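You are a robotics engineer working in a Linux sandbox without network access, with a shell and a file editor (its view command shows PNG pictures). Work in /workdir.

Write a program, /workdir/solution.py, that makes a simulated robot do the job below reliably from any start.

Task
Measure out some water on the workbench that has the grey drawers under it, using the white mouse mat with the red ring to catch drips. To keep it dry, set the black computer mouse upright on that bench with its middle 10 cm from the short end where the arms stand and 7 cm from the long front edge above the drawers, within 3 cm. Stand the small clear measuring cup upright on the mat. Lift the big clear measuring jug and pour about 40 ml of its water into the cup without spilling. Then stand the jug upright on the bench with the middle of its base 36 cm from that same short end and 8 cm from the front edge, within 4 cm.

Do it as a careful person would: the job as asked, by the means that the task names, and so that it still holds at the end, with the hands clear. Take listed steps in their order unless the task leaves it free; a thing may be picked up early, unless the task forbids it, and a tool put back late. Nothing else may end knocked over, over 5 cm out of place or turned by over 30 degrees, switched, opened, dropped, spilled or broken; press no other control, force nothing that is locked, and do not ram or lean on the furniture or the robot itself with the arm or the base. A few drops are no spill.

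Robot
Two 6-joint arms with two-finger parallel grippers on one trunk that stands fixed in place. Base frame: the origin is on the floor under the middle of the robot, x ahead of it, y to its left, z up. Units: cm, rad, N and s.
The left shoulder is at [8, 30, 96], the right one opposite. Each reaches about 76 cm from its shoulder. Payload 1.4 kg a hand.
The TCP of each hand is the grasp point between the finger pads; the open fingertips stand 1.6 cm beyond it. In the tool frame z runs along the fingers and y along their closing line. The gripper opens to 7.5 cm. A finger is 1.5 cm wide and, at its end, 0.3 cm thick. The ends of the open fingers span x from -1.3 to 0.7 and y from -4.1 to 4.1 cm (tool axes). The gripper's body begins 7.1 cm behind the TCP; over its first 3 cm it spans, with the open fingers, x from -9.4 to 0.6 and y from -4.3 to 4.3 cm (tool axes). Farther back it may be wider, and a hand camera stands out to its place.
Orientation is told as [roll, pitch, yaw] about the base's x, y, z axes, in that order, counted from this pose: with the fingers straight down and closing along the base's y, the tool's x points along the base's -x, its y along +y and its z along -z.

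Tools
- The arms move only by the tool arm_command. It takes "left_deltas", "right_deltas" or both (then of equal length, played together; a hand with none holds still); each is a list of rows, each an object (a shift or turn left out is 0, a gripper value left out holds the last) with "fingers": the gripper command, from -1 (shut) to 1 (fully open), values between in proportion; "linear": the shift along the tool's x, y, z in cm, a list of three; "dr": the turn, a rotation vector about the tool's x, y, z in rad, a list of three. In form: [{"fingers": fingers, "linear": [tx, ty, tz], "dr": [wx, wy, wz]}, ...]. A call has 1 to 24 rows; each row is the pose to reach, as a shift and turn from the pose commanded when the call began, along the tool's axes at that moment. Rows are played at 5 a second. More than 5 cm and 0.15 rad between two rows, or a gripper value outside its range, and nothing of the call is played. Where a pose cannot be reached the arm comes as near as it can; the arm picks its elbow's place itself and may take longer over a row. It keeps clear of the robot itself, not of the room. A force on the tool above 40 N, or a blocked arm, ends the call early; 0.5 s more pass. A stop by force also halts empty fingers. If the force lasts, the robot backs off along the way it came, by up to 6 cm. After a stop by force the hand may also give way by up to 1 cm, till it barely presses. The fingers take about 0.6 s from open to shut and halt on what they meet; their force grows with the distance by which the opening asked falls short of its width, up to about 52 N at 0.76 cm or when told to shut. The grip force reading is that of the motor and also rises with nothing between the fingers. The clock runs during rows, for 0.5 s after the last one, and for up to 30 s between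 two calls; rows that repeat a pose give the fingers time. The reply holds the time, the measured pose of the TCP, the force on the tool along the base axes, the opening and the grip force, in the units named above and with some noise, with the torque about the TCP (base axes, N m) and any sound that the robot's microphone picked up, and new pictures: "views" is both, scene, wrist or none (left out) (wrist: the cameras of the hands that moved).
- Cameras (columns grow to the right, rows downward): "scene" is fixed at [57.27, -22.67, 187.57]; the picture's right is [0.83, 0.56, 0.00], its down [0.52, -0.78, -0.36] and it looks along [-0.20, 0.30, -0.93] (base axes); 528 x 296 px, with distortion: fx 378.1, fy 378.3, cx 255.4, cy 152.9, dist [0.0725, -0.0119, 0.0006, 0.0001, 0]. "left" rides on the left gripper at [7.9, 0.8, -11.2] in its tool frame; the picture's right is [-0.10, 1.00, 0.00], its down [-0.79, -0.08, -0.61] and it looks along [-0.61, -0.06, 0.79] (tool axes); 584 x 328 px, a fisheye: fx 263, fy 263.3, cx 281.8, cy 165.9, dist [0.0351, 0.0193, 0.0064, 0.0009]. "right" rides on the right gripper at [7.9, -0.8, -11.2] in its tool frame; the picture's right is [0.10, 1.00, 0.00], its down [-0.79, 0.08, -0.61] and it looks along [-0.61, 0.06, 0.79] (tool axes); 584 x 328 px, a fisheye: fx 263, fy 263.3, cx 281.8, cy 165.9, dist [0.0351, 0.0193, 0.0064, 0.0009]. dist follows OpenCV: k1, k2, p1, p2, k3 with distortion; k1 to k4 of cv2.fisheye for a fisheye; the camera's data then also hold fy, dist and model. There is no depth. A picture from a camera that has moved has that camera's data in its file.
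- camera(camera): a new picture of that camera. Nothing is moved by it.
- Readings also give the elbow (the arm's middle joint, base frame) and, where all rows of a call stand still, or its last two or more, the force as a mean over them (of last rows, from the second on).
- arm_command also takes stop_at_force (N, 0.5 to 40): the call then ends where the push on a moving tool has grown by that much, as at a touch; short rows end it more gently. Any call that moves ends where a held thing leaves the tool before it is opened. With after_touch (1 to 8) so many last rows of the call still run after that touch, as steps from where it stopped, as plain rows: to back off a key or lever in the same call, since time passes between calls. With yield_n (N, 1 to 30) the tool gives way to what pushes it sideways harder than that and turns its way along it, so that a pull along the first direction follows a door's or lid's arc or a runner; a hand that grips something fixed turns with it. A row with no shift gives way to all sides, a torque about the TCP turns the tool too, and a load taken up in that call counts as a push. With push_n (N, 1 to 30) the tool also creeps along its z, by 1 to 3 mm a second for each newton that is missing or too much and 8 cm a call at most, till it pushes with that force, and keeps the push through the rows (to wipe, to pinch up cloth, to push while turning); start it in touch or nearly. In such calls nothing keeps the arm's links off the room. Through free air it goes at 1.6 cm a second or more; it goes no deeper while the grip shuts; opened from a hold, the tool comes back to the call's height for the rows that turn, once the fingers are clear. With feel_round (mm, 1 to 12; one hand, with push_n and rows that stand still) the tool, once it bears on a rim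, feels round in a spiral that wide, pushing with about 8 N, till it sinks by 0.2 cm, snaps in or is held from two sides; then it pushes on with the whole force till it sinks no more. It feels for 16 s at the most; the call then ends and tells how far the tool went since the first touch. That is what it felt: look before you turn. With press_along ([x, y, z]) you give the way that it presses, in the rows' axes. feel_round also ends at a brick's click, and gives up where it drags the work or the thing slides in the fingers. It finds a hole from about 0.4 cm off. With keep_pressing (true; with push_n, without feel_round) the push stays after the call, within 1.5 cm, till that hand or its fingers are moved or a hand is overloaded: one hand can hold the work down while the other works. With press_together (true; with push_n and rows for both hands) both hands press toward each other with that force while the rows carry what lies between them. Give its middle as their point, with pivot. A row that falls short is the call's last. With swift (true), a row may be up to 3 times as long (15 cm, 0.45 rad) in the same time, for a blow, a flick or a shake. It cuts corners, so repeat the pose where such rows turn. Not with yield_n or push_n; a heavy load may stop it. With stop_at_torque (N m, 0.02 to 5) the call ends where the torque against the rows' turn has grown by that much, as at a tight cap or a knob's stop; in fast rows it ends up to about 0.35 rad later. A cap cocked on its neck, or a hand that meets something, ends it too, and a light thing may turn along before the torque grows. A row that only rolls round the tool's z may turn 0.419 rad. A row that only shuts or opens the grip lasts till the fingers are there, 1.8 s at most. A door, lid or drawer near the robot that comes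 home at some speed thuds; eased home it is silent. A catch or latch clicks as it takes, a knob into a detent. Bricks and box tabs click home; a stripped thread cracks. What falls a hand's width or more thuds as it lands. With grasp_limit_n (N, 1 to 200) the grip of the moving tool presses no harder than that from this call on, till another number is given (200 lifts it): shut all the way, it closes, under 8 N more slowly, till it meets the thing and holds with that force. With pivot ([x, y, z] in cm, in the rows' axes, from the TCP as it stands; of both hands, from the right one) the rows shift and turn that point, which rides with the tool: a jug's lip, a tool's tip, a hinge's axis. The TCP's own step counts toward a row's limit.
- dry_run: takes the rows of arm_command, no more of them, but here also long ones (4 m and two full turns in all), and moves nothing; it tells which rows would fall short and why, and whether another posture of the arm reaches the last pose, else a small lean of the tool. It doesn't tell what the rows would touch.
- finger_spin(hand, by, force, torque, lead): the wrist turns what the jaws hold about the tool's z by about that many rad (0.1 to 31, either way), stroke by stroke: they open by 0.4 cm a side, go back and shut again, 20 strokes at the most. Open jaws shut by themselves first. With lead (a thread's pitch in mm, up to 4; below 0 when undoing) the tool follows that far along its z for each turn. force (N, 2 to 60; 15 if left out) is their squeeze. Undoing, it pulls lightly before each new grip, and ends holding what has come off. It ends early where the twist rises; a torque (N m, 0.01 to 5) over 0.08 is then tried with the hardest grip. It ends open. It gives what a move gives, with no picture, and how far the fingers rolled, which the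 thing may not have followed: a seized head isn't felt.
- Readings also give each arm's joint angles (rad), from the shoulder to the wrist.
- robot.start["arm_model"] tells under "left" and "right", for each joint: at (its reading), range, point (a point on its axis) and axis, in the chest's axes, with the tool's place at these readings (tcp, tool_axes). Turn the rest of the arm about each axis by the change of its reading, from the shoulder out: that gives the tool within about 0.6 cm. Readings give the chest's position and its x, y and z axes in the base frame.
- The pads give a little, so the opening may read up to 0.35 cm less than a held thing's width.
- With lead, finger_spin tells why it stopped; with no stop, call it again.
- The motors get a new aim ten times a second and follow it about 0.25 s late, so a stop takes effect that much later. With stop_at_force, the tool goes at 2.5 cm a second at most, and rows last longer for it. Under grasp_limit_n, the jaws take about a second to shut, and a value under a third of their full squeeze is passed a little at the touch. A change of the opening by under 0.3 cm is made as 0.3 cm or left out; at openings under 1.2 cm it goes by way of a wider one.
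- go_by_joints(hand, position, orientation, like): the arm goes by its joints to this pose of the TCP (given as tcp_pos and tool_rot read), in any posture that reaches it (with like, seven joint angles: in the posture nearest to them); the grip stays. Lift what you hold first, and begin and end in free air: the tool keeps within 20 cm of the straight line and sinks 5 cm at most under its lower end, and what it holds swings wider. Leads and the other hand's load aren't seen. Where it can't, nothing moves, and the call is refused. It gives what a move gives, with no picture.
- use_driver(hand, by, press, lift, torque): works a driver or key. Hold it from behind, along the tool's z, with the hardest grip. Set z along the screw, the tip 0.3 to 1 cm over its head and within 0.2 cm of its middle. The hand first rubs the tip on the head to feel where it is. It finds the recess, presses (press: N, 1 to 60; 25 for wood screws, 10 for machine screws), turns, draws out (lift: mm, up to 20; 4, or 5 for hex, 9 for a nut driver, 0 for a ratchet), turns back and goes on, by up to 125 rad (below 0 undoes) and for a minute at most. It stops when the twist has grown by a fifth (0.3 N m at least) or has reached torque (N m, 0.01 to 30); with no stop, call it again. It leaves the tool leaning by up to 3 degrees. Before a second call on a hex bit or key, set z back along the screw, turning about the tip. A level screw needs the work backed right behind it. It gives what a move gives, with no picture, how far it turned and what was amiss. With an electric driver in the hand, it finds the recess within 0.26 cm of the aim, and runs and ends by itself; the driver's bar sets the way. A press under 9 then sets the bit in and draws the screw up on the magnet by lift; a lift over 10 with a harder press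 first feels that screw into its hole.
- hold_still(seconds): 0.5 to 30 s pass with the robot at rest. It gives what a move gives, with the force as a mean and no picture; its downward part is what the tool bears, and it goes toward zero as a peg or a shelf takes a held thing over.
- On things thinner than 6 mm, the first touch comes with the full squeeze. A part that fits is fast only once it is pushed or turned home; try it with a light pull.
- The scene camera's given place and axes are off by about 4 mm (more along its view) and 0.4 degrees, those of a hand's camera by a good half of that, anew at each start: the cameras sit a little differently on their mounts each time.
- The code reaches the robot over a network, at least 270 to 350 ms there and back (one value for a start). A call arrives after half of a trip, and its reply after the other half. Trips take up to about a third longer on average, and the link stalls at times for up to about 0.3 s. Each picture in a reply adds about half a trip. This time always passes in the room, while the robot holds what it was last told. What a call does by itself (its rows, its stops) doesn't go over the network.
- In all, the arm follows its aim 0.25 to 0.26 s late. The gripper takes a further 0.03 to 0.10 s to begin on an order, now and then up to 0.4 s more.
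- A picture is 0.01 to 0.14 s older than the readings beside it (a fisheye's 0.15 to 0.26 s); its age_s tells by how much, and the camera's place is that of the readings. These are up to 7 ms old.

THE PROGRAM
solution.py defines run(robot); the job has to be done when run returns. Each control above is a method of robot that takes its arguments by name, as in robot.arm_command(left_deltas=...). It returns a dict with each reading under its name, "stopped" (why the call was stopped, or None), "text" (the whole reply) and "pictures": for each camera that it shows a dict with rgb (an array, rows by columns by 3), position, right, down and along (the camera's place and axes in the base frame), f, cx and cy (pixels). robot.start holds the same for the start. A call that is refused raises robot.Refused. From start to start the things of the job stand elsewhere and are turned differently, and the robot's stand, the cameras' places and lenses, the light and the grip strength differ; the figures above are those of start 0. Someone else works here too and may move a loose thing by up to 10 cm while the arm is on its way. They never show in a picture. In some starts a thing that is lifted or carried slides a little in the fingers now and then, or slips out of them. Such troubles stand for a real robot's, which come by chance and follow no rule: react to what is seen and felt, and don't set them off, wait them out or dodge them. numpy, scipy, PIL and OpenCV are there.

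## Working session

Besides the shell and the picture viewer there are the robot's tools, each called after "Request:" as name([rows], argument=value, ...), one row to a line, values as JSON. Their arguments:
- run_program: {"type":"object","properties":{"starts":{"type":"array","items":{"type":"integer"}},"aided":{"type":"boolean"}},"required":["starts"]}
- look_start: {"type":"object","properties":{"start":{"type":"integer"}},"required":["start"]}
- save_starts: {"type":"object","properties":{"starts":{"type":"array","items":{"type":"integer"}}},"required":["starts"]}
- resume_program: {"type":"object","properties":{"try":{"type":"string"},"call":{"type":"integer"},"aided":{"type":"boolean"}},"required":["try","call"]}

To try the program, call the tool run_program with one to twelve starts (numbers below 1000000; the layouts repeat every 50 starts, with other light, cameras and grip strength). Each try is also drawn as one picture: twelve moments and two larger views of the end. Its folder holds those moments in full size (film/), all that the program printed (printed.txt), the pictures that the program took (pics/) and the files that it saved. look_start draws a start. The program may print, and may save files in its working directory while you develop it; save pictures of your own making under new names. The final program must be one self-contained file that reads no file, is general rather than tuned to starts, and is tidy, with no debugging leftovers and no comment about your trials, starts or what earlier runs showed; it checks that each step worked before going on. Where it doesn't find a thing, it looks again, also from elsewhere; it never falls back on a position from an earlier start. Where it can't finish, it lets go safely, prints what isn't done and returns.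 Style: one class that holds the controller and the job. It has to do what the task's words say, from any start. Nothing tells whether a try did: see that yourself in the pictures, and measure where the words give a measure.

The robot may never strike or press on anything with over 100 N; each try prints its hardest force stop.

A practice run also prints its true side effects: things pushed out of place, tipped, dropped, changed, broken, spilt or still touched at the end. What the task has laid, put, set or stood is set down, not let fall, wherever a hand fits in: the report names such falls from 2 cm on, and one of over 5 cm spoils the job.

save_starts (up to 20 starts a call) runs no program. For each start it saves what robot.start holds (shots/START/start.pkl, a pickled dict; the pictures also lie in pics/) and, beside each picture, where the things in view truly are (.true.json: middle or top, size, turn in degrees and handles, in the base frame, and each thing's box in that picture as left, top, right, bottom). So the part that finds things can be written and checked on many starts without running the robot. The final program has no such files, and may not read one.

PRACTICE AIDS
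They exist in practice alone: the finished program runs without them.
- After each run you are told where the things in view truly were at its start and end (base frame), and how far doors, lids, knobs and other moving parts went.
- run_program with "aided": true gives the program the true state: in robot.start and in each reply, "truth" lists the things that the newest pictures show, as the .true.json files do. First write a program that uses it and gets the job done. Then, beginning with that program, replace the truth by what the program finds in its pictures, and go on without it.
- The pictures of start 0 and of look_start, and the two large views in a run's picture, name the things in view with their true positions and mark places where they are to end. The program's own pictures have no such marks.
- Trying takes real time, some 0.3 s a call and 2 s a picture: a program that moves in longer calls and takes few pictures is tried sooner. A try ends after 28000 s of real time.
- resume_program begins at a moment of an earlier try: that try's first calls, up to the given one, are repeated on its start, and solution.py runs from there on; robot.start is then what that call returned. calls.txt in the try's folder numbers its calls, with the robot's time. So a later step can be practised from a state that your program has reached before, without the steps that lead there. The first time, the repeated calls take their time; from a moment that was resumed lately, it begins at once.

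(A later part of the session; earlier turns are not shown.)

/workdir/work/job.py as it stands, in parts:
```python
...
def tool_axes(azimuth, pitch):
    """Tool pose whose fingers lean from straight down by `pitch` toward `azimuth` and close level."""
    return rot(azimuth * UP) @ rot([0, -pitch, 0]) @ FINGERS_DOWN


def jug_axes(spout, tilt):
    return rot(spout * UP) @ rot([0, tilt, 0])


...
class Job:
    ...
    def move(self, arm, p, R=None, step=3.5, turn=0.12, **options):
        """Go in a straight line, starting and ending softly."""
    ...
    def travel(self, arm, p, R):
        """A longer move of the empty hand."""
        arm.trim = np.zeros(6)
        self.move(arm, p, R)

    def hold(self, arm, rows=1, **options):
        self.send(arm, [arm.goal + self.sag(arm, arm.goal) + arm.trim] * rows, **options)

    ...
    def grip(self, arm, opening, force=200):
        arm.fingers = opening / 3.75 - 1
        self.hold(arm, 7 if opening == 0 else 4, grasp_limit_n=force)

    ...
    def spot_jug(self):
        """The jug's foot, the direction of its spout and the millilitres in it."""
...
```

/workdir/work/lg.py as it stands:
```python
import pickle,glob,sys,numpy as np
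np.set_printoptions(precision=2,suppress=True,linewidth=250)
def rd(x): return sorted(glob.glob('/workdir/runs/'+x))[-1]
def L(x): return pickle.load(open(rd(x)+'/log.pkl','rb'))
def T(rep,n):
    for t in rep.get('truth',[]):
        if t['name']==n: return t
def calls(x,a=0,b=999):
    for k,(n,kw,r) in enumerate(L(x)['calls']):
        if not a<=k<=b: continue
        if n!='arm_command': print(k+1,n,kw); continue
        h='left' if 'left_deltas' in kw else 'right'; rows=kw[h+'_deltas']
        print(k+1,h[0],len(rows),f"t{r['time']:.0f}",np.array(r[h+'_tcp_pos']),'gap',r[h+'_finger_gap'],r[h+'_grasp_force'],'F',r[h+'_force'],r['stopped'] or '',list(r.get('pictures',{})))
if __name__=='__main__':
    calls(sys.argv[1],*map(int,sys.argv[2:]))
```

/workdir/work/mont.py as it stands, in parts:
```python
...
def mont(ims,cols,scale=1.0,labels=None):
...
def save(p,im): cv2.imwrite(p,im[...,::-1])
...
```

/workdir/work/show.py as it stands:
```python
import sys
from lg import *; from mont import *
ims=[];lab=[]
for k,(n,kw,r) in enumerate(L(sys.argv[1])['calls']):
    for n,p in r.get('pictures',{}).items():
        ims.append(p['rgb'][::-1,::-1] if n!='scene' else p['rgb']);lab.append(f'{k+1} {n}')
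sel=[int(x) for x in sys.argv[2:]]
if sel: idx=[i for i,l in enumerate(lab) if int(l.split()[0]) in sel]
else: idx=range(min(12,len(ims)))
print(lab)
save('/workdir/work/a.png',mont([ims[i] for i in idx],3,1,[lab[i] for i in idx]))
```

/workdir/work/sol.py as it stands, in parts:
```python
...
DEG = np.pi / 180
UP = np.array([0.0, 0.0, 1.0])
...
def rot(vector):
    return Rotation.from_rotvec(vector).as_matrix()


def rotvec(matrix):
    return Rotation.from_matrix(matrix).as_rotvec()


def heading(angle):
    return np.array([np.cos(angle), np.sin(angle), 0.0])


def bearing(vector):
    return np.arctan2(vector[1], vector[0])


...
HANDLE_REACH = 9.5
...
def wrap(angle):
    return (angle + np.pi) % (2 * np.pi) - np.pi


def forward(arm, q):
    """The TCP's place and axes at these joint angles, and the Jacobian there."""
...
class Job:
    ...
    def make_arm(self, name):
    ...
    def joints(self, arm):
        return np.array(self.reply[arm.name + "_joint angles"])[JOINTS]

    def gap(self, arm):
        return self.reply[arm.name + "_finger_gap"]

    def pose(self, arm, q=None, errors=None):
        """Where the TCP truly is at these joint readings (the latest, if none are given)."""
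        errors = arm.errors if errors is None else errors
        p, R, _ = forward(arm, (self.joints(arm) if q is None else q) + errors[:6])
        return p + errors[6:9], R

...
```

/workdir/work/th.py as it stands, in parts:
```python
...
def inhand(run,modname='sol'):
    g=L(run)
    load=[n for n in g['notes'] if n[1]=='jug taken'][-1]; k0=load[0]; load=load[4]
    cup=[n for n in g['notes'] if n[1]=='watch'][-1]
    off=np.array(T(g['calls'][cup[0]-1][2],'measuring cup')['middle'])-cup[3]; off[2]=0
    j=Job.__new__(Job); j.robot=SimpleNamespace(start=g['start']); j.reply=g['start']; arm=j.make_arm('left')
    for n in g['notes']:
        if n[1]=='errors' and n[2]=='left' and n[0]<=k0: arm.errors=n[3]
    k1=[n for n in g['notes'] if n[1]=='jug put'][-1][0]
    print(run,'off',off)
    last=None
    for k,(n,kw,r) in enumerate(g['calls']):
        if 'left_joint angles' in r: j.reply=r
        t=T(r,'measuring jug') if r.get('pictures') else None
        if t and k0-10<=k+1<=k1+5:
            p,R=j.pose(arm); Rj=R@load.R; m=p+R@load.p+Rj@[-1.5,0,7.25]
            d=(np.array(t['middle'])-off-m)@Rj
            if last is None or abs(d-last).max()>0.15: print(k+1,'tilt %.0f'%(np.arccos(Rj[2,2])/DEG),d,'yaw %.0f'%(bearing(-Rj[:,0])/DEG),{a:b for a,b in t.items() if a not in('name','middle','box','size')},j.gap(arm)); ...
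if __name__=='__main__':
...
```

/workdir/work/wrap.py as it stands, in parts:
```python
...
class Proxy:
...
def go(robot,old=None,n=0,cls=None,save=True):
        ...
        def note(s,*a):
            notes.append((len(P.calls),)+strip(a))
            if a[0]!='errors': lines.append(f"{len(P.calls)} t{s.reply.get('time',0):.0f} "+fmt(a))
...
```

```bash
cd /workdir/work; sed -i "s/\['middle'\]/['centre']/g; s/{a:b for a,b in t.items() if a not in('name','middle','box','size')}/t['yaw'],t['tilt']/" th.py; python th.py 014_start12 014_start22 014_start3 014_start5 | cut -c1-170
```

```text
014_start12 off [ 0.4  -0.45  0.  ]
56 tilt 1 [0.08 7.77 0.36] yaw 46 43.0 0 3.39
66 tilt 0 [-0.02 -0.04  0.04] yaw 46 41.0 1 0.98
76 tilt 0 [-0.13 -0.04 -0.27] yaw 45 40.0 1 0.98
84 tilt 25 [ 0.13  0.21 -0.21] yaw 110 104.0 26 0.98
94 tilt 51 [ 0.31  0.3  -0.12] yaw 110 102.0 52 0.98
108 tilt 53 [ 0.26  0.47 -0.12] yaw 110 102.0 54 0.98
132 tilt 52 [ 0.41  0.21 -0.01] yaw 111 103.0 53 0.98
146 tilt 10 [-0.22 14.38 -7.74] yaw 47 41.0 2 3.36
014_start22 off [0.05 0.25 0.  ]
75 tilt 38 [ 4.65 11.79  3.69] yaw 79 37.0 0 0.0
77 tilt 1 [-0.27  7.8  -1.57] yaw 34 37.0 0 3.39
85 tilt 0 [-0.   -0.08  0.15] yaw 34 36.0 2 1.05
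91 tilt 0 [-0.25 -1.13  0.04] yaw 45 42.0 8 1.01
98 tilt 25 [-0.3  -0.62 -0.03] yaw 110 106.0 28 1.01
105 tilt 49 [-0.11 -0.63 -0.06] yaw 110 104.0 51 1.01
145 tilt 54 [ 0.12 -0.8  -0.02] yaw 110 104.0 56 1.01
158 tilt 1 [-0.58 12.84 -6.1 ] yaw 45 26.0 0 3.35
014_start3 off [-0.1  0.3  0. ]
47 tilt 15 [ 4.44 12.02 -1.69] yaw 78 53.0 0 0.0
49 tilt 1 [-0.23  8.12 -0.58] yaw 53 53.0 0 3.4
56 tilt nan [-0.47  0.32  0.05] yaw 53 50.0 1 0.97
63 tilt 0 [-0.58  0.18 -0.16] yaw 45 42.0 2 0.97
68 tilt 24 [-0.31  0.82 -0.36] yaw 109 106.0 26 0.97
79 tilt 54 [-0.1   0.8  -0.37] yaw 109 102.0 56 0.97
121 tilt 56 [ 0.09  0.67 -0.23] yaw 110 103.0 58 0.97
134 tilt 1 [-0.85 14.24 -5.36] yaw 45 39.0 2 3.38
014_start5 off [-0.7 -0.8  0. ]
65 tilt 1 [-0.29 -8.1  -0.21] yaw -129 -129.0 0 3.4
75 tilt 0 [ 0.47 -0.6   0.05] yaw -129 -124.0 1 0.97
82 tilt 0 [ 0.48 -0.53 -0.35] yaw -135 -129.0 2 0.96
87 tilt 25 [ 0.38 -0.85 -0.58] yaw -170 -164.0 27 0.96
90 tilt 43 [ 0.41 -0.76 -0.34] yaw -170 -162.0 44 0.96
138 tilt 57 [ 0.55 -0.59 -0.15] yaw -171 -161.0 58 0.96
148 tilt 1 [  0.83 -14.7   -5.67] yaw -135 -130.0 2 3.35/workdir/work/th.py:21: RuntimeWarning: invalid value encountered in arccos
  if last is None or abs(d-last).max()>0.15: print(k+1,'tilt %.0f'%(np.arccos(Rj[2,2])/DEG),d,'yaw %.0f'%(bearing(-Rj[:,0])/DEG),t['yaw'],t['tilt'],j.gap(arm)); last=d
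```

```bash
cd /workdir/work; python - <<'E'
from lg import *
for run,ks in (('014_start5',(65,75)),('014_start12',(56,66)),('014_start3',(49,56)),('014_start22',(77,85)),('012_start0',(57,65))):
    g=L(run); j=[n for n in g['notes'] if n[1]=='jug'][0]
    print(run,'est',j[3],j[7])
    for k in ks:
        t=T(g['calls'][k-1][2],'measuring jug'); y=np.radians(t['yaw']); h=np.array([np.cos(y),np.sin(y),0]); c=np.array(t['centre'])
        print('  ',k,c,t['yaw'],t['tilt'],'axis',c-1.5*h,'bar',c+8*h,t.get('handles'))
E
python show.py 014_start22 77 85 91 98 105 158
```

```text
014_start5 est [59.69 29.28 92.  ] -129.5
   65 [58.  27.4 99.2] -129.0 0 axis [58.94 28.57 99.2 ] bar [52.97 21.18 99.2 ] [[52.9, 21.1, 100.0]]
   75 [58.8 27.3 99.3] -124.0 1 axis [59.64 28.54 99.3 ] bar [54.33 20.67 99.3 ] [[54.4, 20.7, 100.2]]
014_start12 est [60.28 30.14 92.  ] 46.0
   56 [61.6 31.  99.2] 43.0 0 axis [60.5  29.98 99.2 ] bar [67.45 36.46 99.2 ] [[67.5, 36.4, 100.0]]
   66 [61.7 30.8 99.3] 41.0 1 axis [60.57 29.82 99.3 ] bar [67.74 36.05 99.3 ] [[67.7, 36.1, 100.1]]
014_start3 est [54.06 23.12 92.  ] 53.0
   49 [55.  24.8 99.2] 53.0 0 axis [54.1 23.6 99.2] bar [59.81 31.19 99.2 ] [[59.9, 31.2, 100.0]]
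   56 [55.4 24.8 99.3] 50.0 1 axis [54.44 23.65 99.3 ] bar [60.54 30.93 99.3 ] [[60.5, 31.0, 100.1]]
014_start22 est [62.85 24.74 92.  ] 34.0
   77 [64.  26.  99.2] 37.0 0 axis [62.8 25.1 99.2] bar [70.39 30.81 99.2 ] [[70.4, 30.9, 100.0]]
   85 [64.1 25.9 99.4] 36.0 2 axis [62.89 25.02 99.4 ] bar [70.57 30.6  99.4 ] [[70.5, 30.7, 100.1]]
012_start0 est [56.67 26.01 92.  ] -136.0
   57 [56.2 25.1 99.2] -135.0 0 axis [57.26 26.16 99.2 ] bar [50.54 19.44 99.2 ] [[50.6, 19.4, 100.0]]
   65 [56.6 25.  99.3] -131.0 1 axis [57.58 26.13 99.3 ] bar [51.35 18.96 99.3 ] [[51.3, 18.9, 100.2]]
['4 left', '6 left', '24 scene', '26 right', '28 right', '32 scene', '34 right', '36 right', '50 right', '51 scene', '53 left', '55 left', '57 left', '59 left', '62 left', '63 scene', '67 scene', '69 left', '71 left', '73 left', '75 left', '77 left', '78 scene', '85 left', '91 right', '92 left', '98 scene', '98 left', '99 right', '101 scene', '101 left', '102 right', '104 scene', '104 left', '105 right', '107 right', '109 right', '111 right', '113 right', '115 right', '117 right', '119 right', '121 right', '123 right', '125 right', '127 right', '129 right', '131 right', '133 right', '135 right', '137 right', '139 right', '141 right', '143 right', '145 right', '158 right', '159 scene', '161 left', '163 left', '165 left', '167 left']
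```

View /workdir/work/a.png

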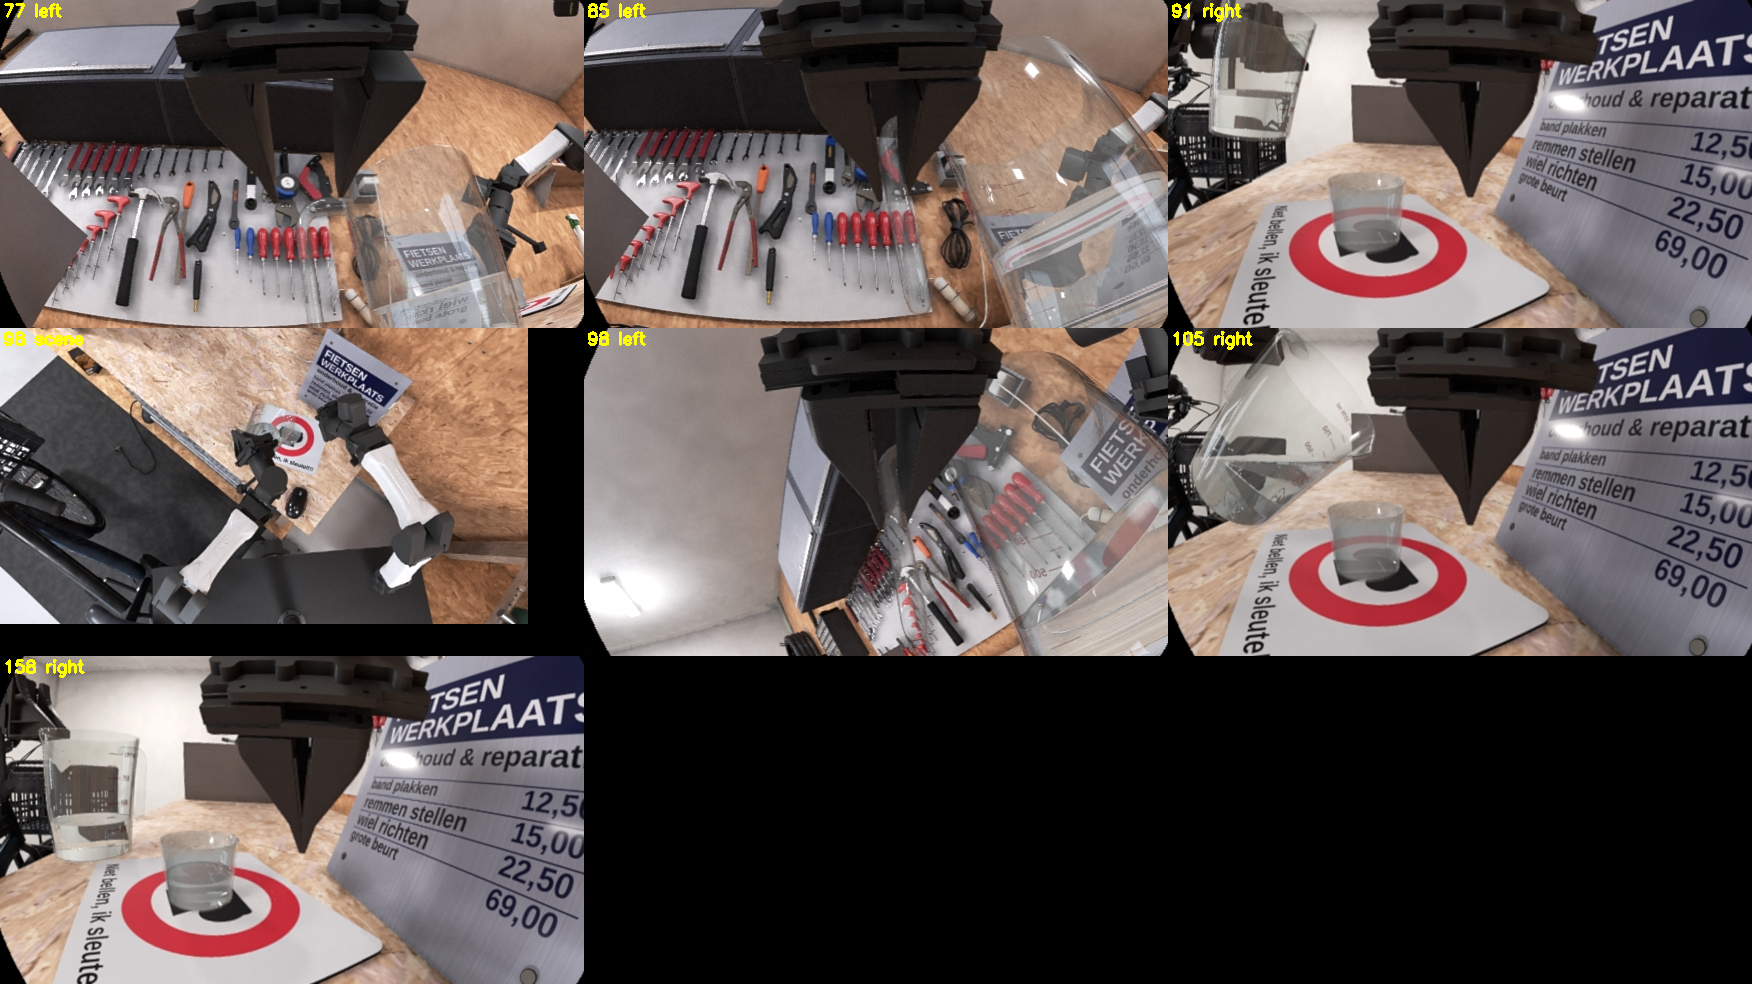

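```bash
cd /workdir/work; python lg.py 014_start5 62 80; cp sol.py sol014.py; cat > exp.py <<'E'
import numpy as np, sol014 as sol
from sol014 import *
import wrap
class J(sol.Job):
    def send(self, arm, aims, **o):
        super().send(arm, aims, **o)
        if len(self.robot.calls)>=66:
            r=self.robot.camera(camera='scene'); t=[t for t in r['truth'] if t['name']=='measuring jug'][0]
            self.note('T',np.array(t['centre']),t['yaw'],t['tilt'],np.array(t['handles'][0]),self.pose(arm)[0],self.gap(arm))
            if arm.load is not None: raise StopIteration
E
cat > ../solution.py <<'E'
import sys
sys.path.insert(0,'/workdir/work')
import wrap,exp
def run(robot): wrap.go(robot,'014_start5',66,exp.J)
E
```

```text
63 l 7 t123 [ 47.4   26.75 102.16] gap 3.4 0.1 F [6.3, 2.9, 1.5]  []
64 l 2 t124 [ 47.39  26.76 102.12] gap 3.4 0.1 F [2.9, 2.0, 1.1]  ['left']
65 camera {'camera': 'scene'}
66 l 6 t127 [ 49.66  23.88 101.28] gap 3.4 0.0 F [-5.7, 0.6, -1.7]  []
67 l 2 t128 [ 50.07  23.7  101.71] gap 3.4 0.0 F [-2.4, 0.5, -1.1]  []
68 l 2 t130 [ 50.12  23.71 101.69] gap 3.4 0.1 F [-1.8, 0.0, 0.8]  []
69 l 3 t131 [ 51.47  22.5  101.25] gap 3.4 0.1 F [-2.8, 1.8, 0.1]  []
70 l 2 t132 [ 51.65  22.4  101.55] gap 3.4 0.2 F [-3.0, 0.2, -1.4]  []
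71 l 3 t134 [ 53.06  21.   101.59] gap 3.39 0.1 F [-6.3, -0.1, -1.7]  []
72 l 2 t135 [ 53.1   20.98 101.64] gap 3.39 0.0 F [-1.1, 0.7, 1.2]  []
73 l 2 t136 [ 53.15  21.09 101.62] gap 3.39 0.1 F [-2.3, 0.2, 1.9]  []
74 l 7 t139 [ 53.45  21.18 101.92] gap 0.97 57.0 F [-0.4, 0.2, 0.8]  []
75 l 2 t140 [ 53.45  21.18 101.92] gap 0.97 57.0 F [-0.8, 0.1, 0.8]  ['left']
76 l 8 t143 [ 53.57  21.18 102.17] gap 0.96 57.3 F [-0.1, 0.3, -4.4]  []
77 l 7 t145 [ 53.72  21.22 103.69] gap 0.96 56.7 F [1.0, 0.2, -7.3]  []
78 l 2 t146 [ 53.52  21.31 104.6 ] gap 0.96 57.2 F [3.5, -1.1, -4.9]  []
79 l 14 t150 [ 46.34  12.62 110.47] gap 0.96 56.6 F [4.4, 0.1, -4.2]  []
80 l 2 t151 [ 46.18  12.52 110.3 ] gap 0.96 57.1 F [3.6, -0.5, -2.3]  []
81 l 2 t152 [ 46.09  12.58 109.9 ] gap 0.96 56.6 F [2.6, 0.2, -3.1]  []
```

Request:
resume_program(try="014_start5", call=66, aided=true)

```text
start 5: the program ran to its end; ended at 151 s after 15 calls; force stops 0; side effects: jug is still touched; picture: runs/015_start5/film.png
truly, at the start (base frame, cm): computer mouse middle [49.6, 4.9, 94.2], turned -117.0 degrees; workbench right end top [36.1, 4.9, 92.0], turned -135.0 degrees; measuring cup middle [37.8, -9.1, 94.5], turned 164.0 degrees; mouse pad middle [54.2, 1.8, 92.1], turned -115.0 degrees; measuring jug middle [58.0, 27.4, 99.2], turned -129.0 degrees; workbench middle [113.1, 50.6, 46.0], turned -135.0 degrees; degreaser can middle [60.1, -26.5, 101.4], turned -75.0 degrees; workshop sign middle [63.8, -15.3, 104.4], turned -132.0 degrees
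truly, at the end (base frame, cm): computer mouse middle [33.3, 2.3, 93.9], turned -117.0 degrees; workbench right end top [36.1, 4.9, 92.0], turned -135.0 degrees; measuring cup middle [54.3, 2.0, 94.8], turned 161.0 degrees; mouse pad middle [54.2, 1.8, 92.1], turned -115.0 degrees; measuring jug middle [58.6, 27.3, 99.3], turned -125.0 degrees; workbench middle [113.1, 50.6, 46.0], turned -135.0 degrees; workshop sign middle [63.8, -15.3, 104.4], turned -132.0 degrees; degreaser can middle [60.1, -26.5, 101.4], turned -75.0 degrees; brake bleed syringe middle [90.0, -13.5, 100.8], turned -135.0 degrees; tied diagnostic lead hank middle [83.0, -19.5, 118.7], turned -84.0 degrees; flat screwdriver middle [92.9, -8.6, 113.4], turned -45.0 degrees; charger lead middle [95.7, 8.8, 100.9]
truly, parts that move: gear shifter turns from 0 (shut) to 60 (open) degrees: 0 at the start, 0 to 0 on the way, 0 at the end; rear brake lever turns from 0 (shut) to 13 (open) degrees: -0 at the start, -0 to -0 on the way, -0 at the end; top chest drawer slides from 0 (shut) to 380 (open) mm: 0 at the start, 0 to 0 on the way, 0 at the end; second chest drawer slides from 0 (shut) to 380 (open) mm: 0 at the start, 0 to 0 on the way, 0 at the end
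```

```bash
cd /workdir/work; grep " T " ../runs/015_start5/notes.txt; python - <<'E'
from lg import *; from mont import *; import cv2
g=L('014_start5'); ims=[]
for k in (64,75,82,87):
    for kk in range(k-1,k+2):
        p=g['calls'][kk][2].get('pictures',{})
        if 'left' in p: ims.append(p['left']['rgb'][::-1,::-1][:,60:460]); break
save('a.png',mont(ims,2,1.6))
E
```

```text
67 t127 T [58.  27.4 99.2] -129.00 0 [ 52.9  21.1 100. ] [50.51 24.38 99.98] 3.40
69 t137 T [58.  27.4 99.2] -129.00 0 [ 52.9  21.1 100. ] [ 50.98  24.2  100.43] 3.40
71 t139 T [58.  27.4 99.2] -129.00 0 [ 52.9  21.1 100. ] [ 51.05  24.21 100.51] 3.40
73 t141 T [58.  27.4 99.2] -129.00 0 [ 52.9  21.1 100. ] [ 52.4   23.06 100.12] 3.40
75 t143 T [58.3 27.1 99.2] -126.00 0 [ 53.6  20.6 100. ] [ 53.85  21.63 100.2 ] 3.39
77 t146 T [58.6 27.3 99.3] -125.00 1 [ 54.   20.7 100.2] [ 54.06  21.58 100.34] 0.97
79 t148 T [58.6 27.3 99.3] -125.00 1 [ 54.   20.7 100.2] [ 54.06  21.58 100.34] 0.97
81 t151 T [58.6 27.3 99.3] -125.00 1 [ 54.   20.7 100.2] [ 54.18  21.63 100.58] 0.97
```

View /workdir/work/a.png

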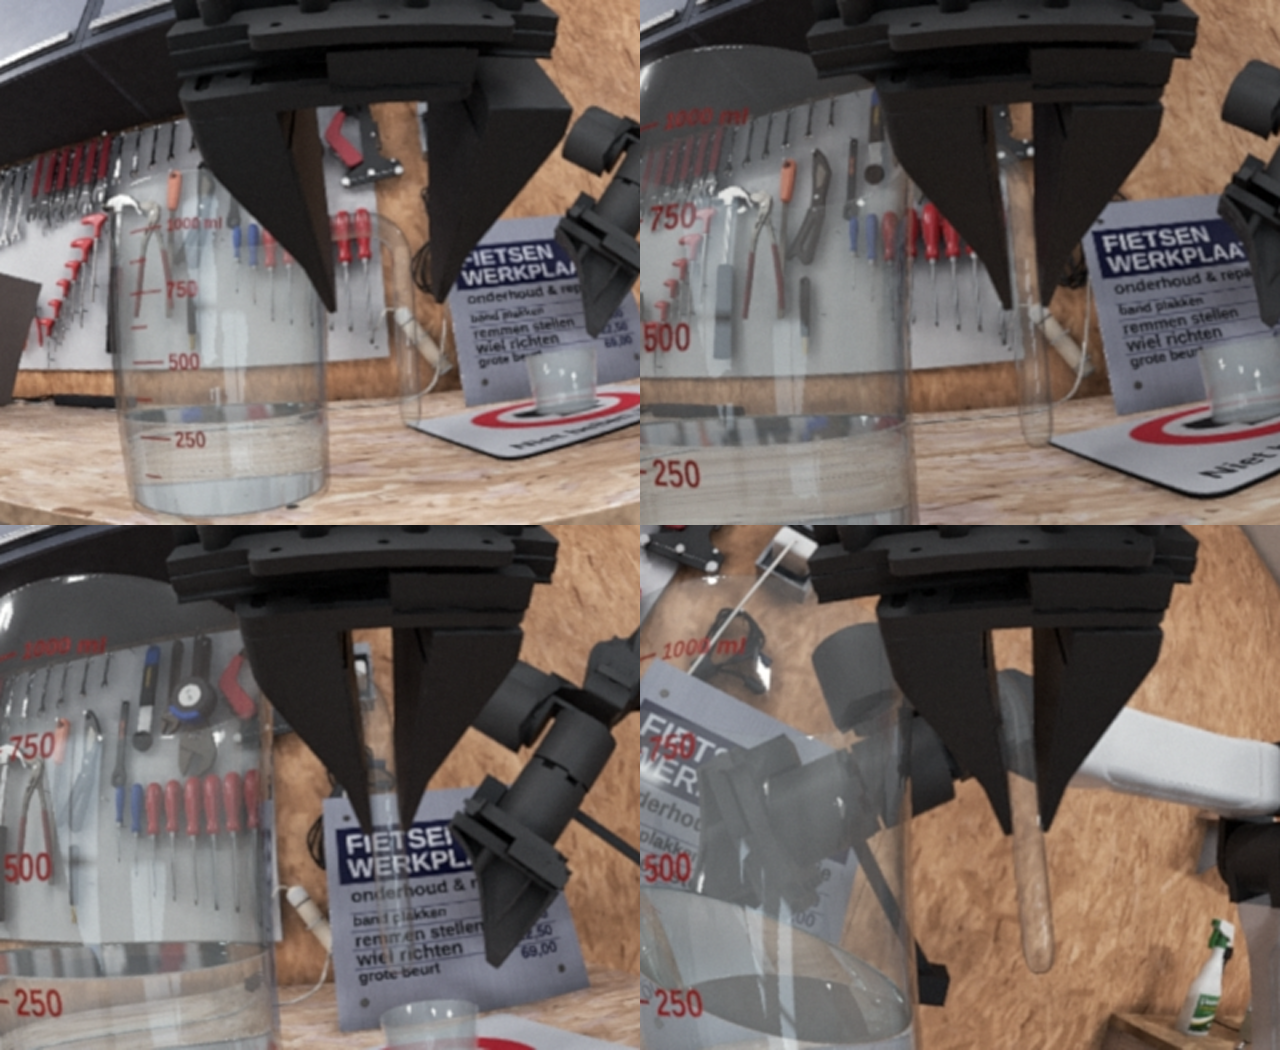

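```bash
cd /workdir/work; cat > tl.py <<'E'
import sys
from lg import *; import sol,wrap
from sol import *
run=sys.argv[1]; g=L(run)
load=[n for n in g['notes'] if n[1]=='jug taken'][-1]; k0=load[0]; load=load[4]
j=Job.__new__(Job); j.robot=SimpleNamespace(start=g['start']); j.reply=g['start']; arm=j.make_arm('left')
for n in g['notes']:
    if n[1]=='errors' and n[2]=='left' and n[0]<=k0: arm.errors=n[3]
k1=[n for n in g['notes'] if n[1]=='jug put'][-1][0]
for k,(n,kw,r) in enumerate(g['calls']):
    if 'left_deltas' in kw and (k0-1<=k+1<=k0+6 or k1-6<=k+1<=k1+2):
        j.reply=r; p,R=j.pose(arm); Rj=R@load.R; foot=p+R@load.p
        print(k+1,len(kw['left_deltas']),'foot',foot,'lean(jug xy)',(UP@Rj)[:2]/DEG,'yaw %.1f'%(bearing(-Rj[:,0])/DEG),j.gap(arm),r['left_force'],j.joints(arm))
E
python tl.py 014_start22; python tl.py 014_start12
```

```text
84 7 foot [62.85 24.74 92.  ] lean(jug xy) [ 0. -0.] yaw 34.0 1.05 [-0.4, 0.3, 0.7] [-0.24  1.12  0.74 -0.26  0.36 -0.  ]
85 2 foot [62.85 24.74 92.  ] lean(jug xy) [ 0. -0.] yaw 34.0 1.05 [-0.5, 1.0, 0.9] [-0.24  1.12  0.74 -0.26  0.36 -0.  ]
86 8 foot [62.87 24.71 92.26] lean(jug xy) [0.23 0.02] yaw 34.1 1.05 [-6.6, -2.7, -6.1] [-0.24  1.12  0.73 -0.25  0.36  0.  ]
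87 7 foot [62.71 24.67 93.29] lean(jug xy) [ 1.52 -0.46] yaw 34.2 1.01 [-6.7, -0.7, -7.7] [-0.24  1.13  0.67 -0.17  0.37  0.  ]
88 2 foot [62.84 24.71 94.44] lean(jug xy) [0.34 0.  ] yaw 34.0 1.01 [1.5, 0.9, -6.6] [-0.24  1.12  0.64 -0.15  0.36  0.  ]
89 19 foot [ 52.25  12.33 100.92] lean(jug xy) [-1.14  1.26] yaw 44.8 1.01 [5.5, 0.0, -4.6] [-0.02  0.32  1.74 -0.48  0.77 -0.  ]
90 2 foot [51.6  12.32 99.71] lean(jug xy) [ 0.07 -0.16] yaw 45.3 1.01 [5.3, 0.8, -3.8] [-0.02  0.31  1.78 -0.48  0.78 -0.01]
148 24 foot [51.08 10.03 99.4 ] lean(jug xy) [ 0.02 -0.33] yaw 55.5 1.01 [-5.9, 0.7, -6.1] [ 0.07  0.19  1.95 -0.52  1.05 -0.01]
149 6 foot [51.52 12.2  99.35] lean(jug xy) [ 0.04 -0.24] yaw 45.6 1.01 [-4.2, -1.1, -3.2] [-0.02  0.31  1.79 -0.49  0.79 -0.01]
150 2 foot [51.74 12.22 99.79] lean(jug xy) [-0.26  0.16] yaw 45.0 1.01 [-4.9, -0.3, -4.7] [-0.02  0.32  1.77 -0.48  0.78 -0.01]
151 9 foot [52.02 12.29 94.09] lean(jug xy) [-0.31  0.32] yaw 45.0 0.97 [-0.3, -0.4, -2.4] [-0.02  0.41  1.89 -0.7   0.78 -0.01]
152 2 foot [51.66 12.19 93.54] lean(jug xy) [0.02 0.  ] yaw 44.9 0.97 [-0.5, -0.7, -3.0] [-0.02  0.41  1.91 -0.71  0.78 -0.01]
153 6 foot [51.97 12.2  92.52] lean(jug xy) [-0.73  1.15] yaw 44.9 0.97 [-0.5, 0.9, -0.6] [-0.02  0.43  1.94 -0.79  0.77  0.  ]
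154 10 foot [51.95 12.05 92.36] lean(jug xy) [-0.65  1.04] yaw 45.1 0.97 [1.3, 0.9, 1.7] [-0.02  0.44  1.94 -0.8   0.78  0.  ]
155 4 foot [51.88 12.04 92.32] lean(jug xy) [-0.43  0.88] yaw 45.1 3.35 [0.7, 0.2, 0.3] [-0.02  0.44  1.94 -0.79  0.78  0.  ]
156 12 foot [45.62 18.27 92.01] lean(jug xy) [-0.15  0.21] yaw 45.2 3.35 [3.5, 0.3, -0.8] [-0.19  0.26  2.2  -0.85  0.61 -0.  ]
65 7 foot [60.28 30.14 92.  ] lean(jug xy) [ 0. -0.] yaw 46.0 0.98 [1.6, 2.6, 2.3] [-0.3   0.87  0.82  0.55  0.63 -0.63]
66 2 foot [60.27 30.12 92.02] lean(jug xy) [ 0.1 -0. ] yaw 46.0 0.98 [0.9, 2.5, 2.5] [-0.3   0.87  0.82  0.55  0.63 -0.63]
67 8 foot [60.16 30.25 92.62] lean(jug xy) [0.31 4.76] yaw 47.0 0.98 [8.5, 3.3, -0.8] [-0.33  0.77  1.03  0.33  0.58 -0.55]
68 7 foot [59.98 30.2  94.74] lean(jug xy) [0.3  4.93] yaw 47.0 0.98 [-2.2, -1.9, -7.1] [-0.33  0.76  0.97  0.4   0.57 -0.54]
69 2 foot [60.33 30.04 93.45] lean(jug xy) [-1.77  2.26] yaw 46.1 0.98 [-2.9, -1.5, -6.2] [-0.31  0.8   0.91  0.47  0.62 -0.61]
70 2 foot [60.14 29.84 92.28] lean(jug xy) [-0.26  0.65] yaw 45.7 0.98 [-13.5, -4.9, -8.2] [-0.3   0.84  0.86  0.52  0.63 -0.63]
71 2 foot [60.16 29.84 92.14] lean(jug xy) [0.38 0.31] yaw 45.8 0.98 [-1.9, 0.6, -0.8] [-0.3   0.86  0.83  0.54  0.63 -0.62]
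72 16 foot [52.75 20.75 95.77] lean(jug xy) [ 1.49 -3.07] yaw 45.2 0.98 [7.5, 1.8, -4.0] [-0.13  0.45  1.34  0.4   0.77 -0.51]
136 6 foot [51.92 20.06 99.85] lean(jug xy) [1.99 2.57] yaw 45.5 0.98 [-5.1, -2.2, -8.1] [-0.16  0.35  1.41  0.33  0.71 -0.43]
137 2 foot [ 52.16  20.17 100.  ] lean(jug xy) [-0.38  1.38] yaw 44.6 0.98 [-4.6, 0.0, -7.7] [-0.14  0.36  1.35  0.39  0.73 -0.48]
138 9 foot [52.99 19.98 94.08] lean(jug xy) [-0.48  1.25] yaw 44.3 0.98 [-2.8, 1.2, -3.8] [-0.13  0.4   1.53  0.17  0.73 -0.48]
139 2 foot [52.4  19.76 93.22] lean(jug xy) [0.35 0.2 ] yaw 44.8 0.98 [6.1, 1.5, -2.1] [-0.13  0.39  1.57  0.16  0.75 -0.47]
140 2 foot [52.07 19.81 93.23] lean(jug xy) [ 0.25 -0.06] yaw 45.1 0.98 [3.9, 0.8, -2.9] [-0.13  0.38  1.58  0.16  0.76 -0.48]
141 6 foot [52.32 19.58 93.01] lean(jug xy) [0.2  1.29] yaw 45.0 0.98 [5.1, 3.0, 1.5] [-0.13  0.38  1.61  0.1   0.74 -0.46]
142 10 foot [52.26 19.76 92.79] lean(jug xy) [-0.07  5.17] yaw 45.7 0.98 [8.6, 1.5, 3.4] [-0.15  0.34  1.73 -0.07  0.7  -0.4 ]
143 4 foot [52.24 19.97 92.45] lean(jug xy) [0.11 8.82] yaw 46.4 3.36 [5.0, 0.9, -0.3] [-0.18  0.32  1.84 -0.24  0.67 -0.34]
144 12 foot [46.12 26.08 92.35] lean(jug xy) [-0.56  9.49] yaw 46.4 3.36 [4.5, 1.0, -0.4] [-0.38  0.17  2.01 -0.14  0.49 -0.5 ]
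```

```bash
cd /workdir/work; cat > tc.py <<'E'
import sys
from lg import *; import sol,wrap
from sol import *
run=sys.argv[1]; g=L(run); h=sys.argv[2]; a,b=map(int,sys.argv[3:5])
j=Job.__new__(Job); j.robot=SimpleNamespace(start=g['start']); j.reply=g['start']; arm=j.make_arm(h)
p,R=arm.command
for k,(n,kw,r) in enumerate(g['calls']):
    if h+'_deltas' in kw:
        row=kw[h+'_deltas'][-1]; p,R=p+R@row['linear'],R@rot(row['dr'])
        j.reply=r; pm,Rm,_=forward(arm,j.joints(arm))
        if a<=k+1<=b: print(k+1,len(kw[h+'_deltas']),pm,'err',pm-p,rotvec(R.T@Rm)/DEG,j.joints(arm),r['text'].split('\n')[0][:110] if len(sys.argv)>5 else '')
print(arm.low,arm.high)
E
python tc.py 014_start12 left 18 66 t
```

```text
18 4 [33.06  0.53 96.6 ] err [ 1.21 -0.58  2.84] [ 0.38 -4.78 -0.76] [0.88 0.11 1.85 0.59 1.8  0.39] time: 37.8
19 7 [27.04  3.51 98.9 ] err [-0.29  0.44 -0.83] [ 0.5  -3.73 -0.44] [ 0.97 -0.11  1.96  0.73  1.84  0.47] time: 40.2
20 10 [ 29.6   30.04 104.99] err [-0.88  0.65 -1.64] [ 1.99 -3.94 -1.48] [-0.05 -0.45  1.95  1.08  1.5  -0.03] time: 43.2
44 7 [ 38.08  15.67 112.8 ] err [-1.18  1.   -0.07] [ 1.6  -4.5  -1.02] [0.43 0.08 1.19 1.3  1.66 0.23] time: 88.3
45 2 [ 38.09  15.67 112.86] err [-1.17  1.   -0.01] [ 1.62 -4.61 -1.03] [0.43 0.08 1.18 1.3  1.66 0.23] time: 89.7
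46 5 [ 41.71  25.43 108.99] err [-1.11  0.84 -0.47] [ 0.18 -3.96 -1.02] [ 0.01 -0.15  1.69  0.84  1.23 -0.35] time: 92.3
47 2 [ 41.72  25.43 109.05] err [-1.1   0.84 -0.41] [ 0.12 -4.11 -0.91] [ 0.01 -0.15  1.69  0.83  1.23 -0.35] time: 93.6
48 7 [ 47.85  42.54 106.88] err [-1.41  0.44 -1.04] [ 1.95 -3.05 -2.16] [-0.37  0.04  1.66  0.56  1.32 -0.17] time: 96.8
49 2 [ 47.87  42.54 106.79] err [-1.39  0.45 -1.12] [ 1.97 -2.94 -2.19] [-0.37  0.04  1.66  0.56  1.32 -0.17] time: 98.0
50 4 [ 54.23  46.81 105.88] err [-1.27  0.48 -0.68] [ 0.45 -4.02 -1.96] [-0.48  0.31  1.45  0.47  1.   -0.42] time: 100.3
51 2 [ 54.23  46.81 105.88] err [-1.27  0.48 -0.68] [ 0.45 -4.02 -1.96] [-0.48  0.31  1.45  0.47  1.   -0.42] time: 101.6
52 7 [ 60.5   43.21 102.39] err [-0.97  0.83  0.2 ] [-1.65 -4.37  0.22] [-0.48  0.65  1.18  0.46  0.48 -0.76] time: 107.1
53 2 [ 61.52  42.12 100.53] err [-0.77  0.55  0.36] [-1.29 -4.94  0.63] [-0.44  0.7   1.13  0.52  0.52 -0.83] time: 108.4
54 2 [ 61.69  42.26 100.1 ] err [-0.63  0.41  0.45] [-0.76 -4.95  0.64] [-0.44  0.74  1.06  0.6   0.53 -0.85] time: 109.7
55 2 [ 61.42  42.42 101.04] err [-0.66  0.48 -0.05] [-0.58 -4.55  0.26] [-0.44  0.74  1.02  0.65  0.54 -0.85] time: 110.9
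56 2 [ 61.42  42.42 101.04] err [-0.66  0.48 -0.05] [-0.58 -4.55  0.26] [-0.44  0.74  1.02  0.65  0.54 -0.85] time: 112.3
58 6 [ 63.86  39.58 100.94] err [-1.01  0.61  0.8 ] [-0.68 -4.66  0.19] [-0.37  0.76  1.    0.55  0.59 -0.74] time: 115.6
59 2 [ 64.3   39.43 101.34] err [-0.81  0.64  0.86] [-1.13 -4.86  0.89] [-0.37  0.77  0.98  0.54  0.59 -0.74] time: 116.9
60 3 [ 65.64  38.04 101.56] err [-0.78  0.76  1.14] [-1.05 -4.87  0.91] [-0.33  0.81  0.92  0.53  0.62 -0.7 ] time: 118.4
61 2 [ 65.58  37.96 101.34] err [-0.79  0.73  1.09] [-1.18 -4.72  1.02] [-0.33  0.81  0.91  0.55  0.62 -0.7 ] time: 119.7
62 3 [ 66.7   36.77 101.26] err [-0.89  1.07  1.11] [-1.45 -4.4   0.87] [-0.3   0.84  0.86  0.54  0.65 -0.66] time: 121.2
63 2 [ 66.93  36.57 101.26] err [-0.88  1.1   1.02] [-1.51 -4.35  0.58] [-0.3   0.86  0.84  0.54  0.64 -0.65] time: 122.5
64 2 [ 66.95  36.6  101.25] err [-0.91  1.15  0.9 ] [-1.53 -4.08  0.5 ] [-0.3   0.87  0.82  0.56  0.64 -0.66] time: 123.7
65 7 [ 66.96  36.57 101.45] err [-0.9   1.13  1.09] [-1.42 -4.61 -0.5 ] [-0.3   0.87  0.82  0.55  0.63 -0.63] time: 126.2
66 2 [ 66.95  36.57 101.45] err [-0.91  1.12  1.09] [-1.42 -4.61 -0.61] [-0.3   0.87  0.82  0.55  0.63 -0.63] time: 127.5
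[-2.58 -1.54  0.03 -1.54  0.03 -2.06] [3.02 2.06 3.05 1.54 3.11 2.06]
```

```bash
cd /workdir/work; python tc.py 014_start12 left 10 19; python - <<'E'
from lg import *
g=L('014_start12')
for k in (15,16,17,18): print(k,g['calls'][k-1][2]['text'][:700].replace('\n',' | '),'\n')
E
```

```text
10 2 [47.28  4.81 96.87] err [-0.28 -0.04  0.3 ] [ 0.24 -0.05  0.13] [0.56 0.45 1.38 0.72 1.63 0.1 ] 
11 4 [48.96  4.01 95.61] err [-0.41 -0.02  0.24] [0.12 0.12 0.11] [0.56 0.53 1.31 0.72 1.63 0.1 ] 
12 7 [49.08  4.11 95.58] err [-0.3   0.08  0.21] [-0.06  0.11  0.13] [0.55 0.53 1.3  0.72 1.63 0.1 ] 
13 3 [49.08  4.1  96.63] err [-0.29  0.07 -0.15] [-0.09  0.4   0.15] [0.55 0.54 1.25 0.77 1.63 0.1 ] 
14 14 [32.64  0.96 95.98] err [-0.01  0.19 -0.46] [-0.41  1.11  0.39] [0.88 0.15 1.8  0.67 1.79 0.38] 
15 2 [32.43  1.   96.52] err [ 0.02  0.24 -0.41] [-0.54  1.16  0.37] [0.88 0.13 1.8  0.67 1.79 0.39] 
16 5 [32.99  0.57 96.5 ] err [ 0.56 -0.17  1.26] [ 0.05 -1.63 -0.14] [0.88 0.11 1.84 0.6  1.8  0.39] 
17 2 [32.96  0.47 96.48] err [ 1.11 -0.63  2.71] [ 0.68 -4.47 -0.59] [0.88 0.11 1.85 0.59 1.8  0.39] 
18 4 [33.06  0.53 96.6 ] err [ 1.21 -0.58  2.84] [ 0.38 -4.78 -0.76] [0.88 0.11 1.85 0.59 1.8  0.39] 
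19 7 [27.04  3.51 98.9 ] err [-0.29  0.44 -0.83] [ 0.5  -3.73 -0.44] [ 0.97 -0.11  1.96  0.73  1.84  0.47] 
[-2.58 -1.54  0.03 -1.54  0.03 -2.06] [3.02 2.06 3.05 1.54 3.11 2.06]
15 time: 32.9 | left_tcp_pos: [32.4, 0.96, 96.55] | left_tool_rot: [-0.03, -0.578, -0.424] | left_force: [2.0, -1.4, 0.2] | left_torque: [0.01, 0.02, 0.01] | left_finger_gap: 4.84 | left_grasp_force: 16.9 | left_joint angles: [0.881, 0.126, 0.0, 1.803, 0.674, 1.787, 0.389] | left_elbow: [9.41, 25.91, 122.2] | right_tcp_pos: [30.05, -29.97, 105.78] | right_tool_rot: [-0.003, -0.436, 0.004] | right_force: [0.6, -0.1, -1.1] | right_torque: [0.01, -0.05, -0.01] | right_finger_gap: 7.5 | right_grasp_force: 0.2 | right_joint angles: [0.002, -0.305, 0.0, 1.784, 1.229, 1.573, -0.002] | right_elbow: [0.1, -30.01, 121.19] | left joints allow a turn about the tool's z of: [2.443, -1.571] | chest position: [0.0, -0.01, 95.99] | chest axes: [[1 

16 time: 34.7 | left_tcp_pos: [32.98, 0.53, 96.53] | left_tool_rot: [-0.047, -0.625, -0.41] | left_force: [1.8, -2.7, 6.3] | left_torque: [0.21, 0.03, 0.03] | left_finger_gap: 4.84 | left_grasp_force: 16.6 | left_joint angles: [0.881, 0.113, 0.0, 1.838, 0.602, 1.796, 0.387] | left_elbow: [9.2, 26.19, 122.21] | right_tcp_pos: [30.05, -29.97, 105.79] | right_tool_rot: [-0.003, -0.436, 0.004] | right_force: [0.1, -1.1, -0.4] | right_torque: [-0.03, -0.05, 0.01] | right_finger_gap: 7.5 | right_grasp_force: 0.0 | right_joint angles: [0.002, -0.305, 0.0, 1.782, 1.229, 1.573, -0.002] | right_elbow: [0.1, -30.01, 121.19] | left joints allow a turn about the tool's z of: [2.443, -1.571] | chest position: [-0.01, -0.01, 95.99] | chest axes:  

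17 time: 36.1 | left_tcp_pos: [32.91, 0.5, 96.43] | left_tool_rot: [-0.051, -0.63, -0.41] | left_force: [-1.2, 1.4, 8.9] | left_torque: [0.3, 0.07, 0.1] | left_finger_gap: 4.84 | left_grasp_force: 16.6 | left_joint angles: [0.883, 0.108, 0.0, 1.848, 0.588, 1.796, 0.387] | left_elbow: [9.1, 26.22, 122.19] | right_tcp_pos: [30.05, -29.97, 105.79] | right_tool_rot: [-0.003, -0.436, 0.004] | right_force: [0.2, 0.8, -1.7] | right_torque: [0.0, -0.05, -0.02] | right_finger_gap: 7.5 | right_grasp_force: 0.1 | right_joint angles: [0.002, -0.305, 0.0, 1.782, 1.229, 1.573, -0.002] | right_elbow: [0.1, -30.01, 121.19] | left joints allow a turn about the tool's z of: [2.618, -1.571] | chest position: [-0.01, -0.01, 95.99] | chest axes: [[1.0, 

18 time: 37.8 | left_tcp_pos: [33.05, 0.52, 96.62] | left_tool_rot: [-0.047, -0.637, -0.407] | left_force: [-0.7, -0.2, 0.4] | left_mean force: [0.78, -0.55, 1.27] | left_torque: [0.02, -0.04, -0.02] | left_finger_gap: 7.45 | left_grasp_force: 0.1 | left_joint angles: [0.883, 0.106, 0.0, 1.847, 0.588, 1.803, 0.389] | left_elbow: [9.0, 26.29, 122.31] | left hand out of reach, approached as far as the arm can: row 1 (row 1: the arm can't take that pose from this posture; short by 0.0 cm and 0.07 rad) | right_tcp_pos: [30.06, -29.97, 105.8] | right_tool_rot: [-0.003, -0.436, 0.004] | right_force: [0.9, 0.2, -1.3] | right_mean force: [0.24, -0.58, -0.92] | right_torque: [-0.01, -0.03, 0.02] | right_finger_gap: 7.5 | right_grasp_for 
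```

```bash
cd /workdir/work
python - <<'E'
from lg import *
import glob,os
for d in sorted(glob.glob('/workdir/runs/01[1-4]_*')):
    g=L(os.path.basename(d))
    for k,(n,kw,r) in enumerate(g['calls']):
        for l in r['text'].split('\n'):
            if 'reach' in l or 'sound' in l or 'heard' in l: print(os.path.basename(d),k+1,l[:170])
E
grep -h "trouble\|put " ../runs/014_start{3,5}/notes.txt
cat > exp.py <<'E'
import numpy as np, sol014 as sol
from sol014 import *
class J(sol.Job):
    def tr(self):
        r=self.robot.camera(camera='scene'); t=[t for t in r['truth'] if t['name']=='measuring jug'][0]
        return np.array(t['centre'])-OFF,t['yaw'],t['tilt'],np.array(t['handles'][0])-OFF
    def settle(self, arm, within=0.2, tries=3):
        if len(self.robot.calls)<62: return super().settle(arm,within,tries)
        for _ in range(tries):
            (p, R), (goal, axes) = self.pose(arm), self.pose(arm, arm.goal)
            if np.linalg.norm(p - goal) < within and np.linalg.norm(rotvec(R @ axes.T)) < 0.08 * within:
                return
            lag=arm.goal - self.joints(arm)
            arm.trim = arm.trim + 0.9 * lag*min(1,0.08/abs(lag).max())
            self.hold(arm, 2)
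    def take_jug(self, arm):
        self.spot_jug()
        for pitch,height,depth,skew in CASES:
            c,yaw,_,h0=self.tr(); spout=yaw*DEG+np.pi; axis=np.r_[(c+1.5*heading(spout))[:2],92]
            azimuth,R=spout-90*DEG+skew*DEG,jug_axes(spout,0)
            axes=tool_axes(azimuth,pitch*DEG); at=axis+R@[-HANDLE_REACH,0,height]+depth*heading(azimuth)
            arm.fingers=3.4/3.75-1
            self.travel(arm,at-6*heading(azimuth)+0.3*UP,axes); self.settle(arm,0.4)
            for back in (2.5,0):
                self.move(arm, at - back * heading(azimuth), axes, step=1.0); self.settle(arm, 0.2, 2)
            def rep(tag):
                c,y,t,h=self.tr(); p,Rh=self.pose(arm)
                self.note('T',tag,'bar moved',(h-h0)@rot(azimuth*UP),'dyaw',y-yaw,'skew now',wrap(bearing(Rh[:,2])-(y*DEG+np.pi/2))/DEG,'tilt',t,'bar in tool',(h-p)@Rh,self.gap(arm))
            self.note('T',pitch,height,depth,skew); rep('in')
            self.grip(arm,0); rep('shut')
            p,axes=self.pose(arm)
            arm.load=load=SimpleNamespace(p=(axis-p)@axes,R=axes.T@R,volume=370)
            sag=self.sag(arm,arm.goal)
            self.send(arm,[arm.goal+arm.trim+sag*s for s in np.linspace(0.1,0.9,8)])
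            self.move(arm,p+3*UP,axes,step=0.5); self.settle(arm,0.5); rep('up')
            self.move(arm,p-0.3*UP,axes,step=0.4); rep('down')
            sag=self.sag(arm,arm.goal)
            self.send(arm,[arm.goal+arm.trim+sag*s for s in np.linspace(0.9,0,10)]); arm.load=None
            self.grip(arm,3.4); rep('open')
            self.move(arm,p-6*heading(azimuth),step=1.0); rep('out')
        raise StopIteration
OFF=np.array([-0.7,-0.75,0])
CASES=[(76,7.0,0.2,0),(76,7.0,0.2,10),(72,6.2,0.2,-10),(84,8.9,0.0,0)]
E
cat > ../solution.py <<'E'
import sys
sys.path.insert(0,'/workdir/work')
import wrap,exp
def run(robot): wrap.go(robot,'014_start5',61,exp.J)
E
grep " jug " ../runs/014_start5/notes.txt | head -3
```

```text
012_start12 42 left hand out of reach, approached as far as the arm can: row 14 (row 14: the arm would meet the other arm; short by 0.4 cm and 0.0 rad)
014_start12 18 left hand out of reach, approached as far as the arm can: row 1 (row 1: the arm can't take that pose from this posture; short by 0.0 cm and 0.07 rad)
15 t32 put 5.40 [ 0.05 -0.09  2.57] 2.51
34 t68 put 5.90 [-0.02 -0.05  3.41] 3.33
130 t205 jug put [ 59.14  25.52 100.72] 
18 t37 put 5.38 [ 0.14 -0.17  2.39] 2.22
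26 t52 trouble the cup is not where it was
49 t94 put 5.87 [0.18 0.11 3.39] 3.21
144 t230 jug put [ 47.11  13.01 100.91] 
56 t106 jug wide 0.66 [59.19 28.58 92.  ]  
62 t117 jug 0.89 [59.69 29.28 92.  ] 4.40 324.87 0.45 -129.50   
65 t124 jug near 0.37 [ 0.6 -0.2  0. ] 0.70 [59.59 28.88 92.  ] 0.00 [59.69 29.28 92.  ] [-0.06 -0.43 -0.21  0.02  0.09 -0.02 -0.02  0.13 -0.1  -0.59 -0.17  0.16  0.1 ]
```

```bash
cd /workdir/work; sed -i "s/'014_start5',61/'014_start5',62/" ../solution.py
```

```text
(no output)
```

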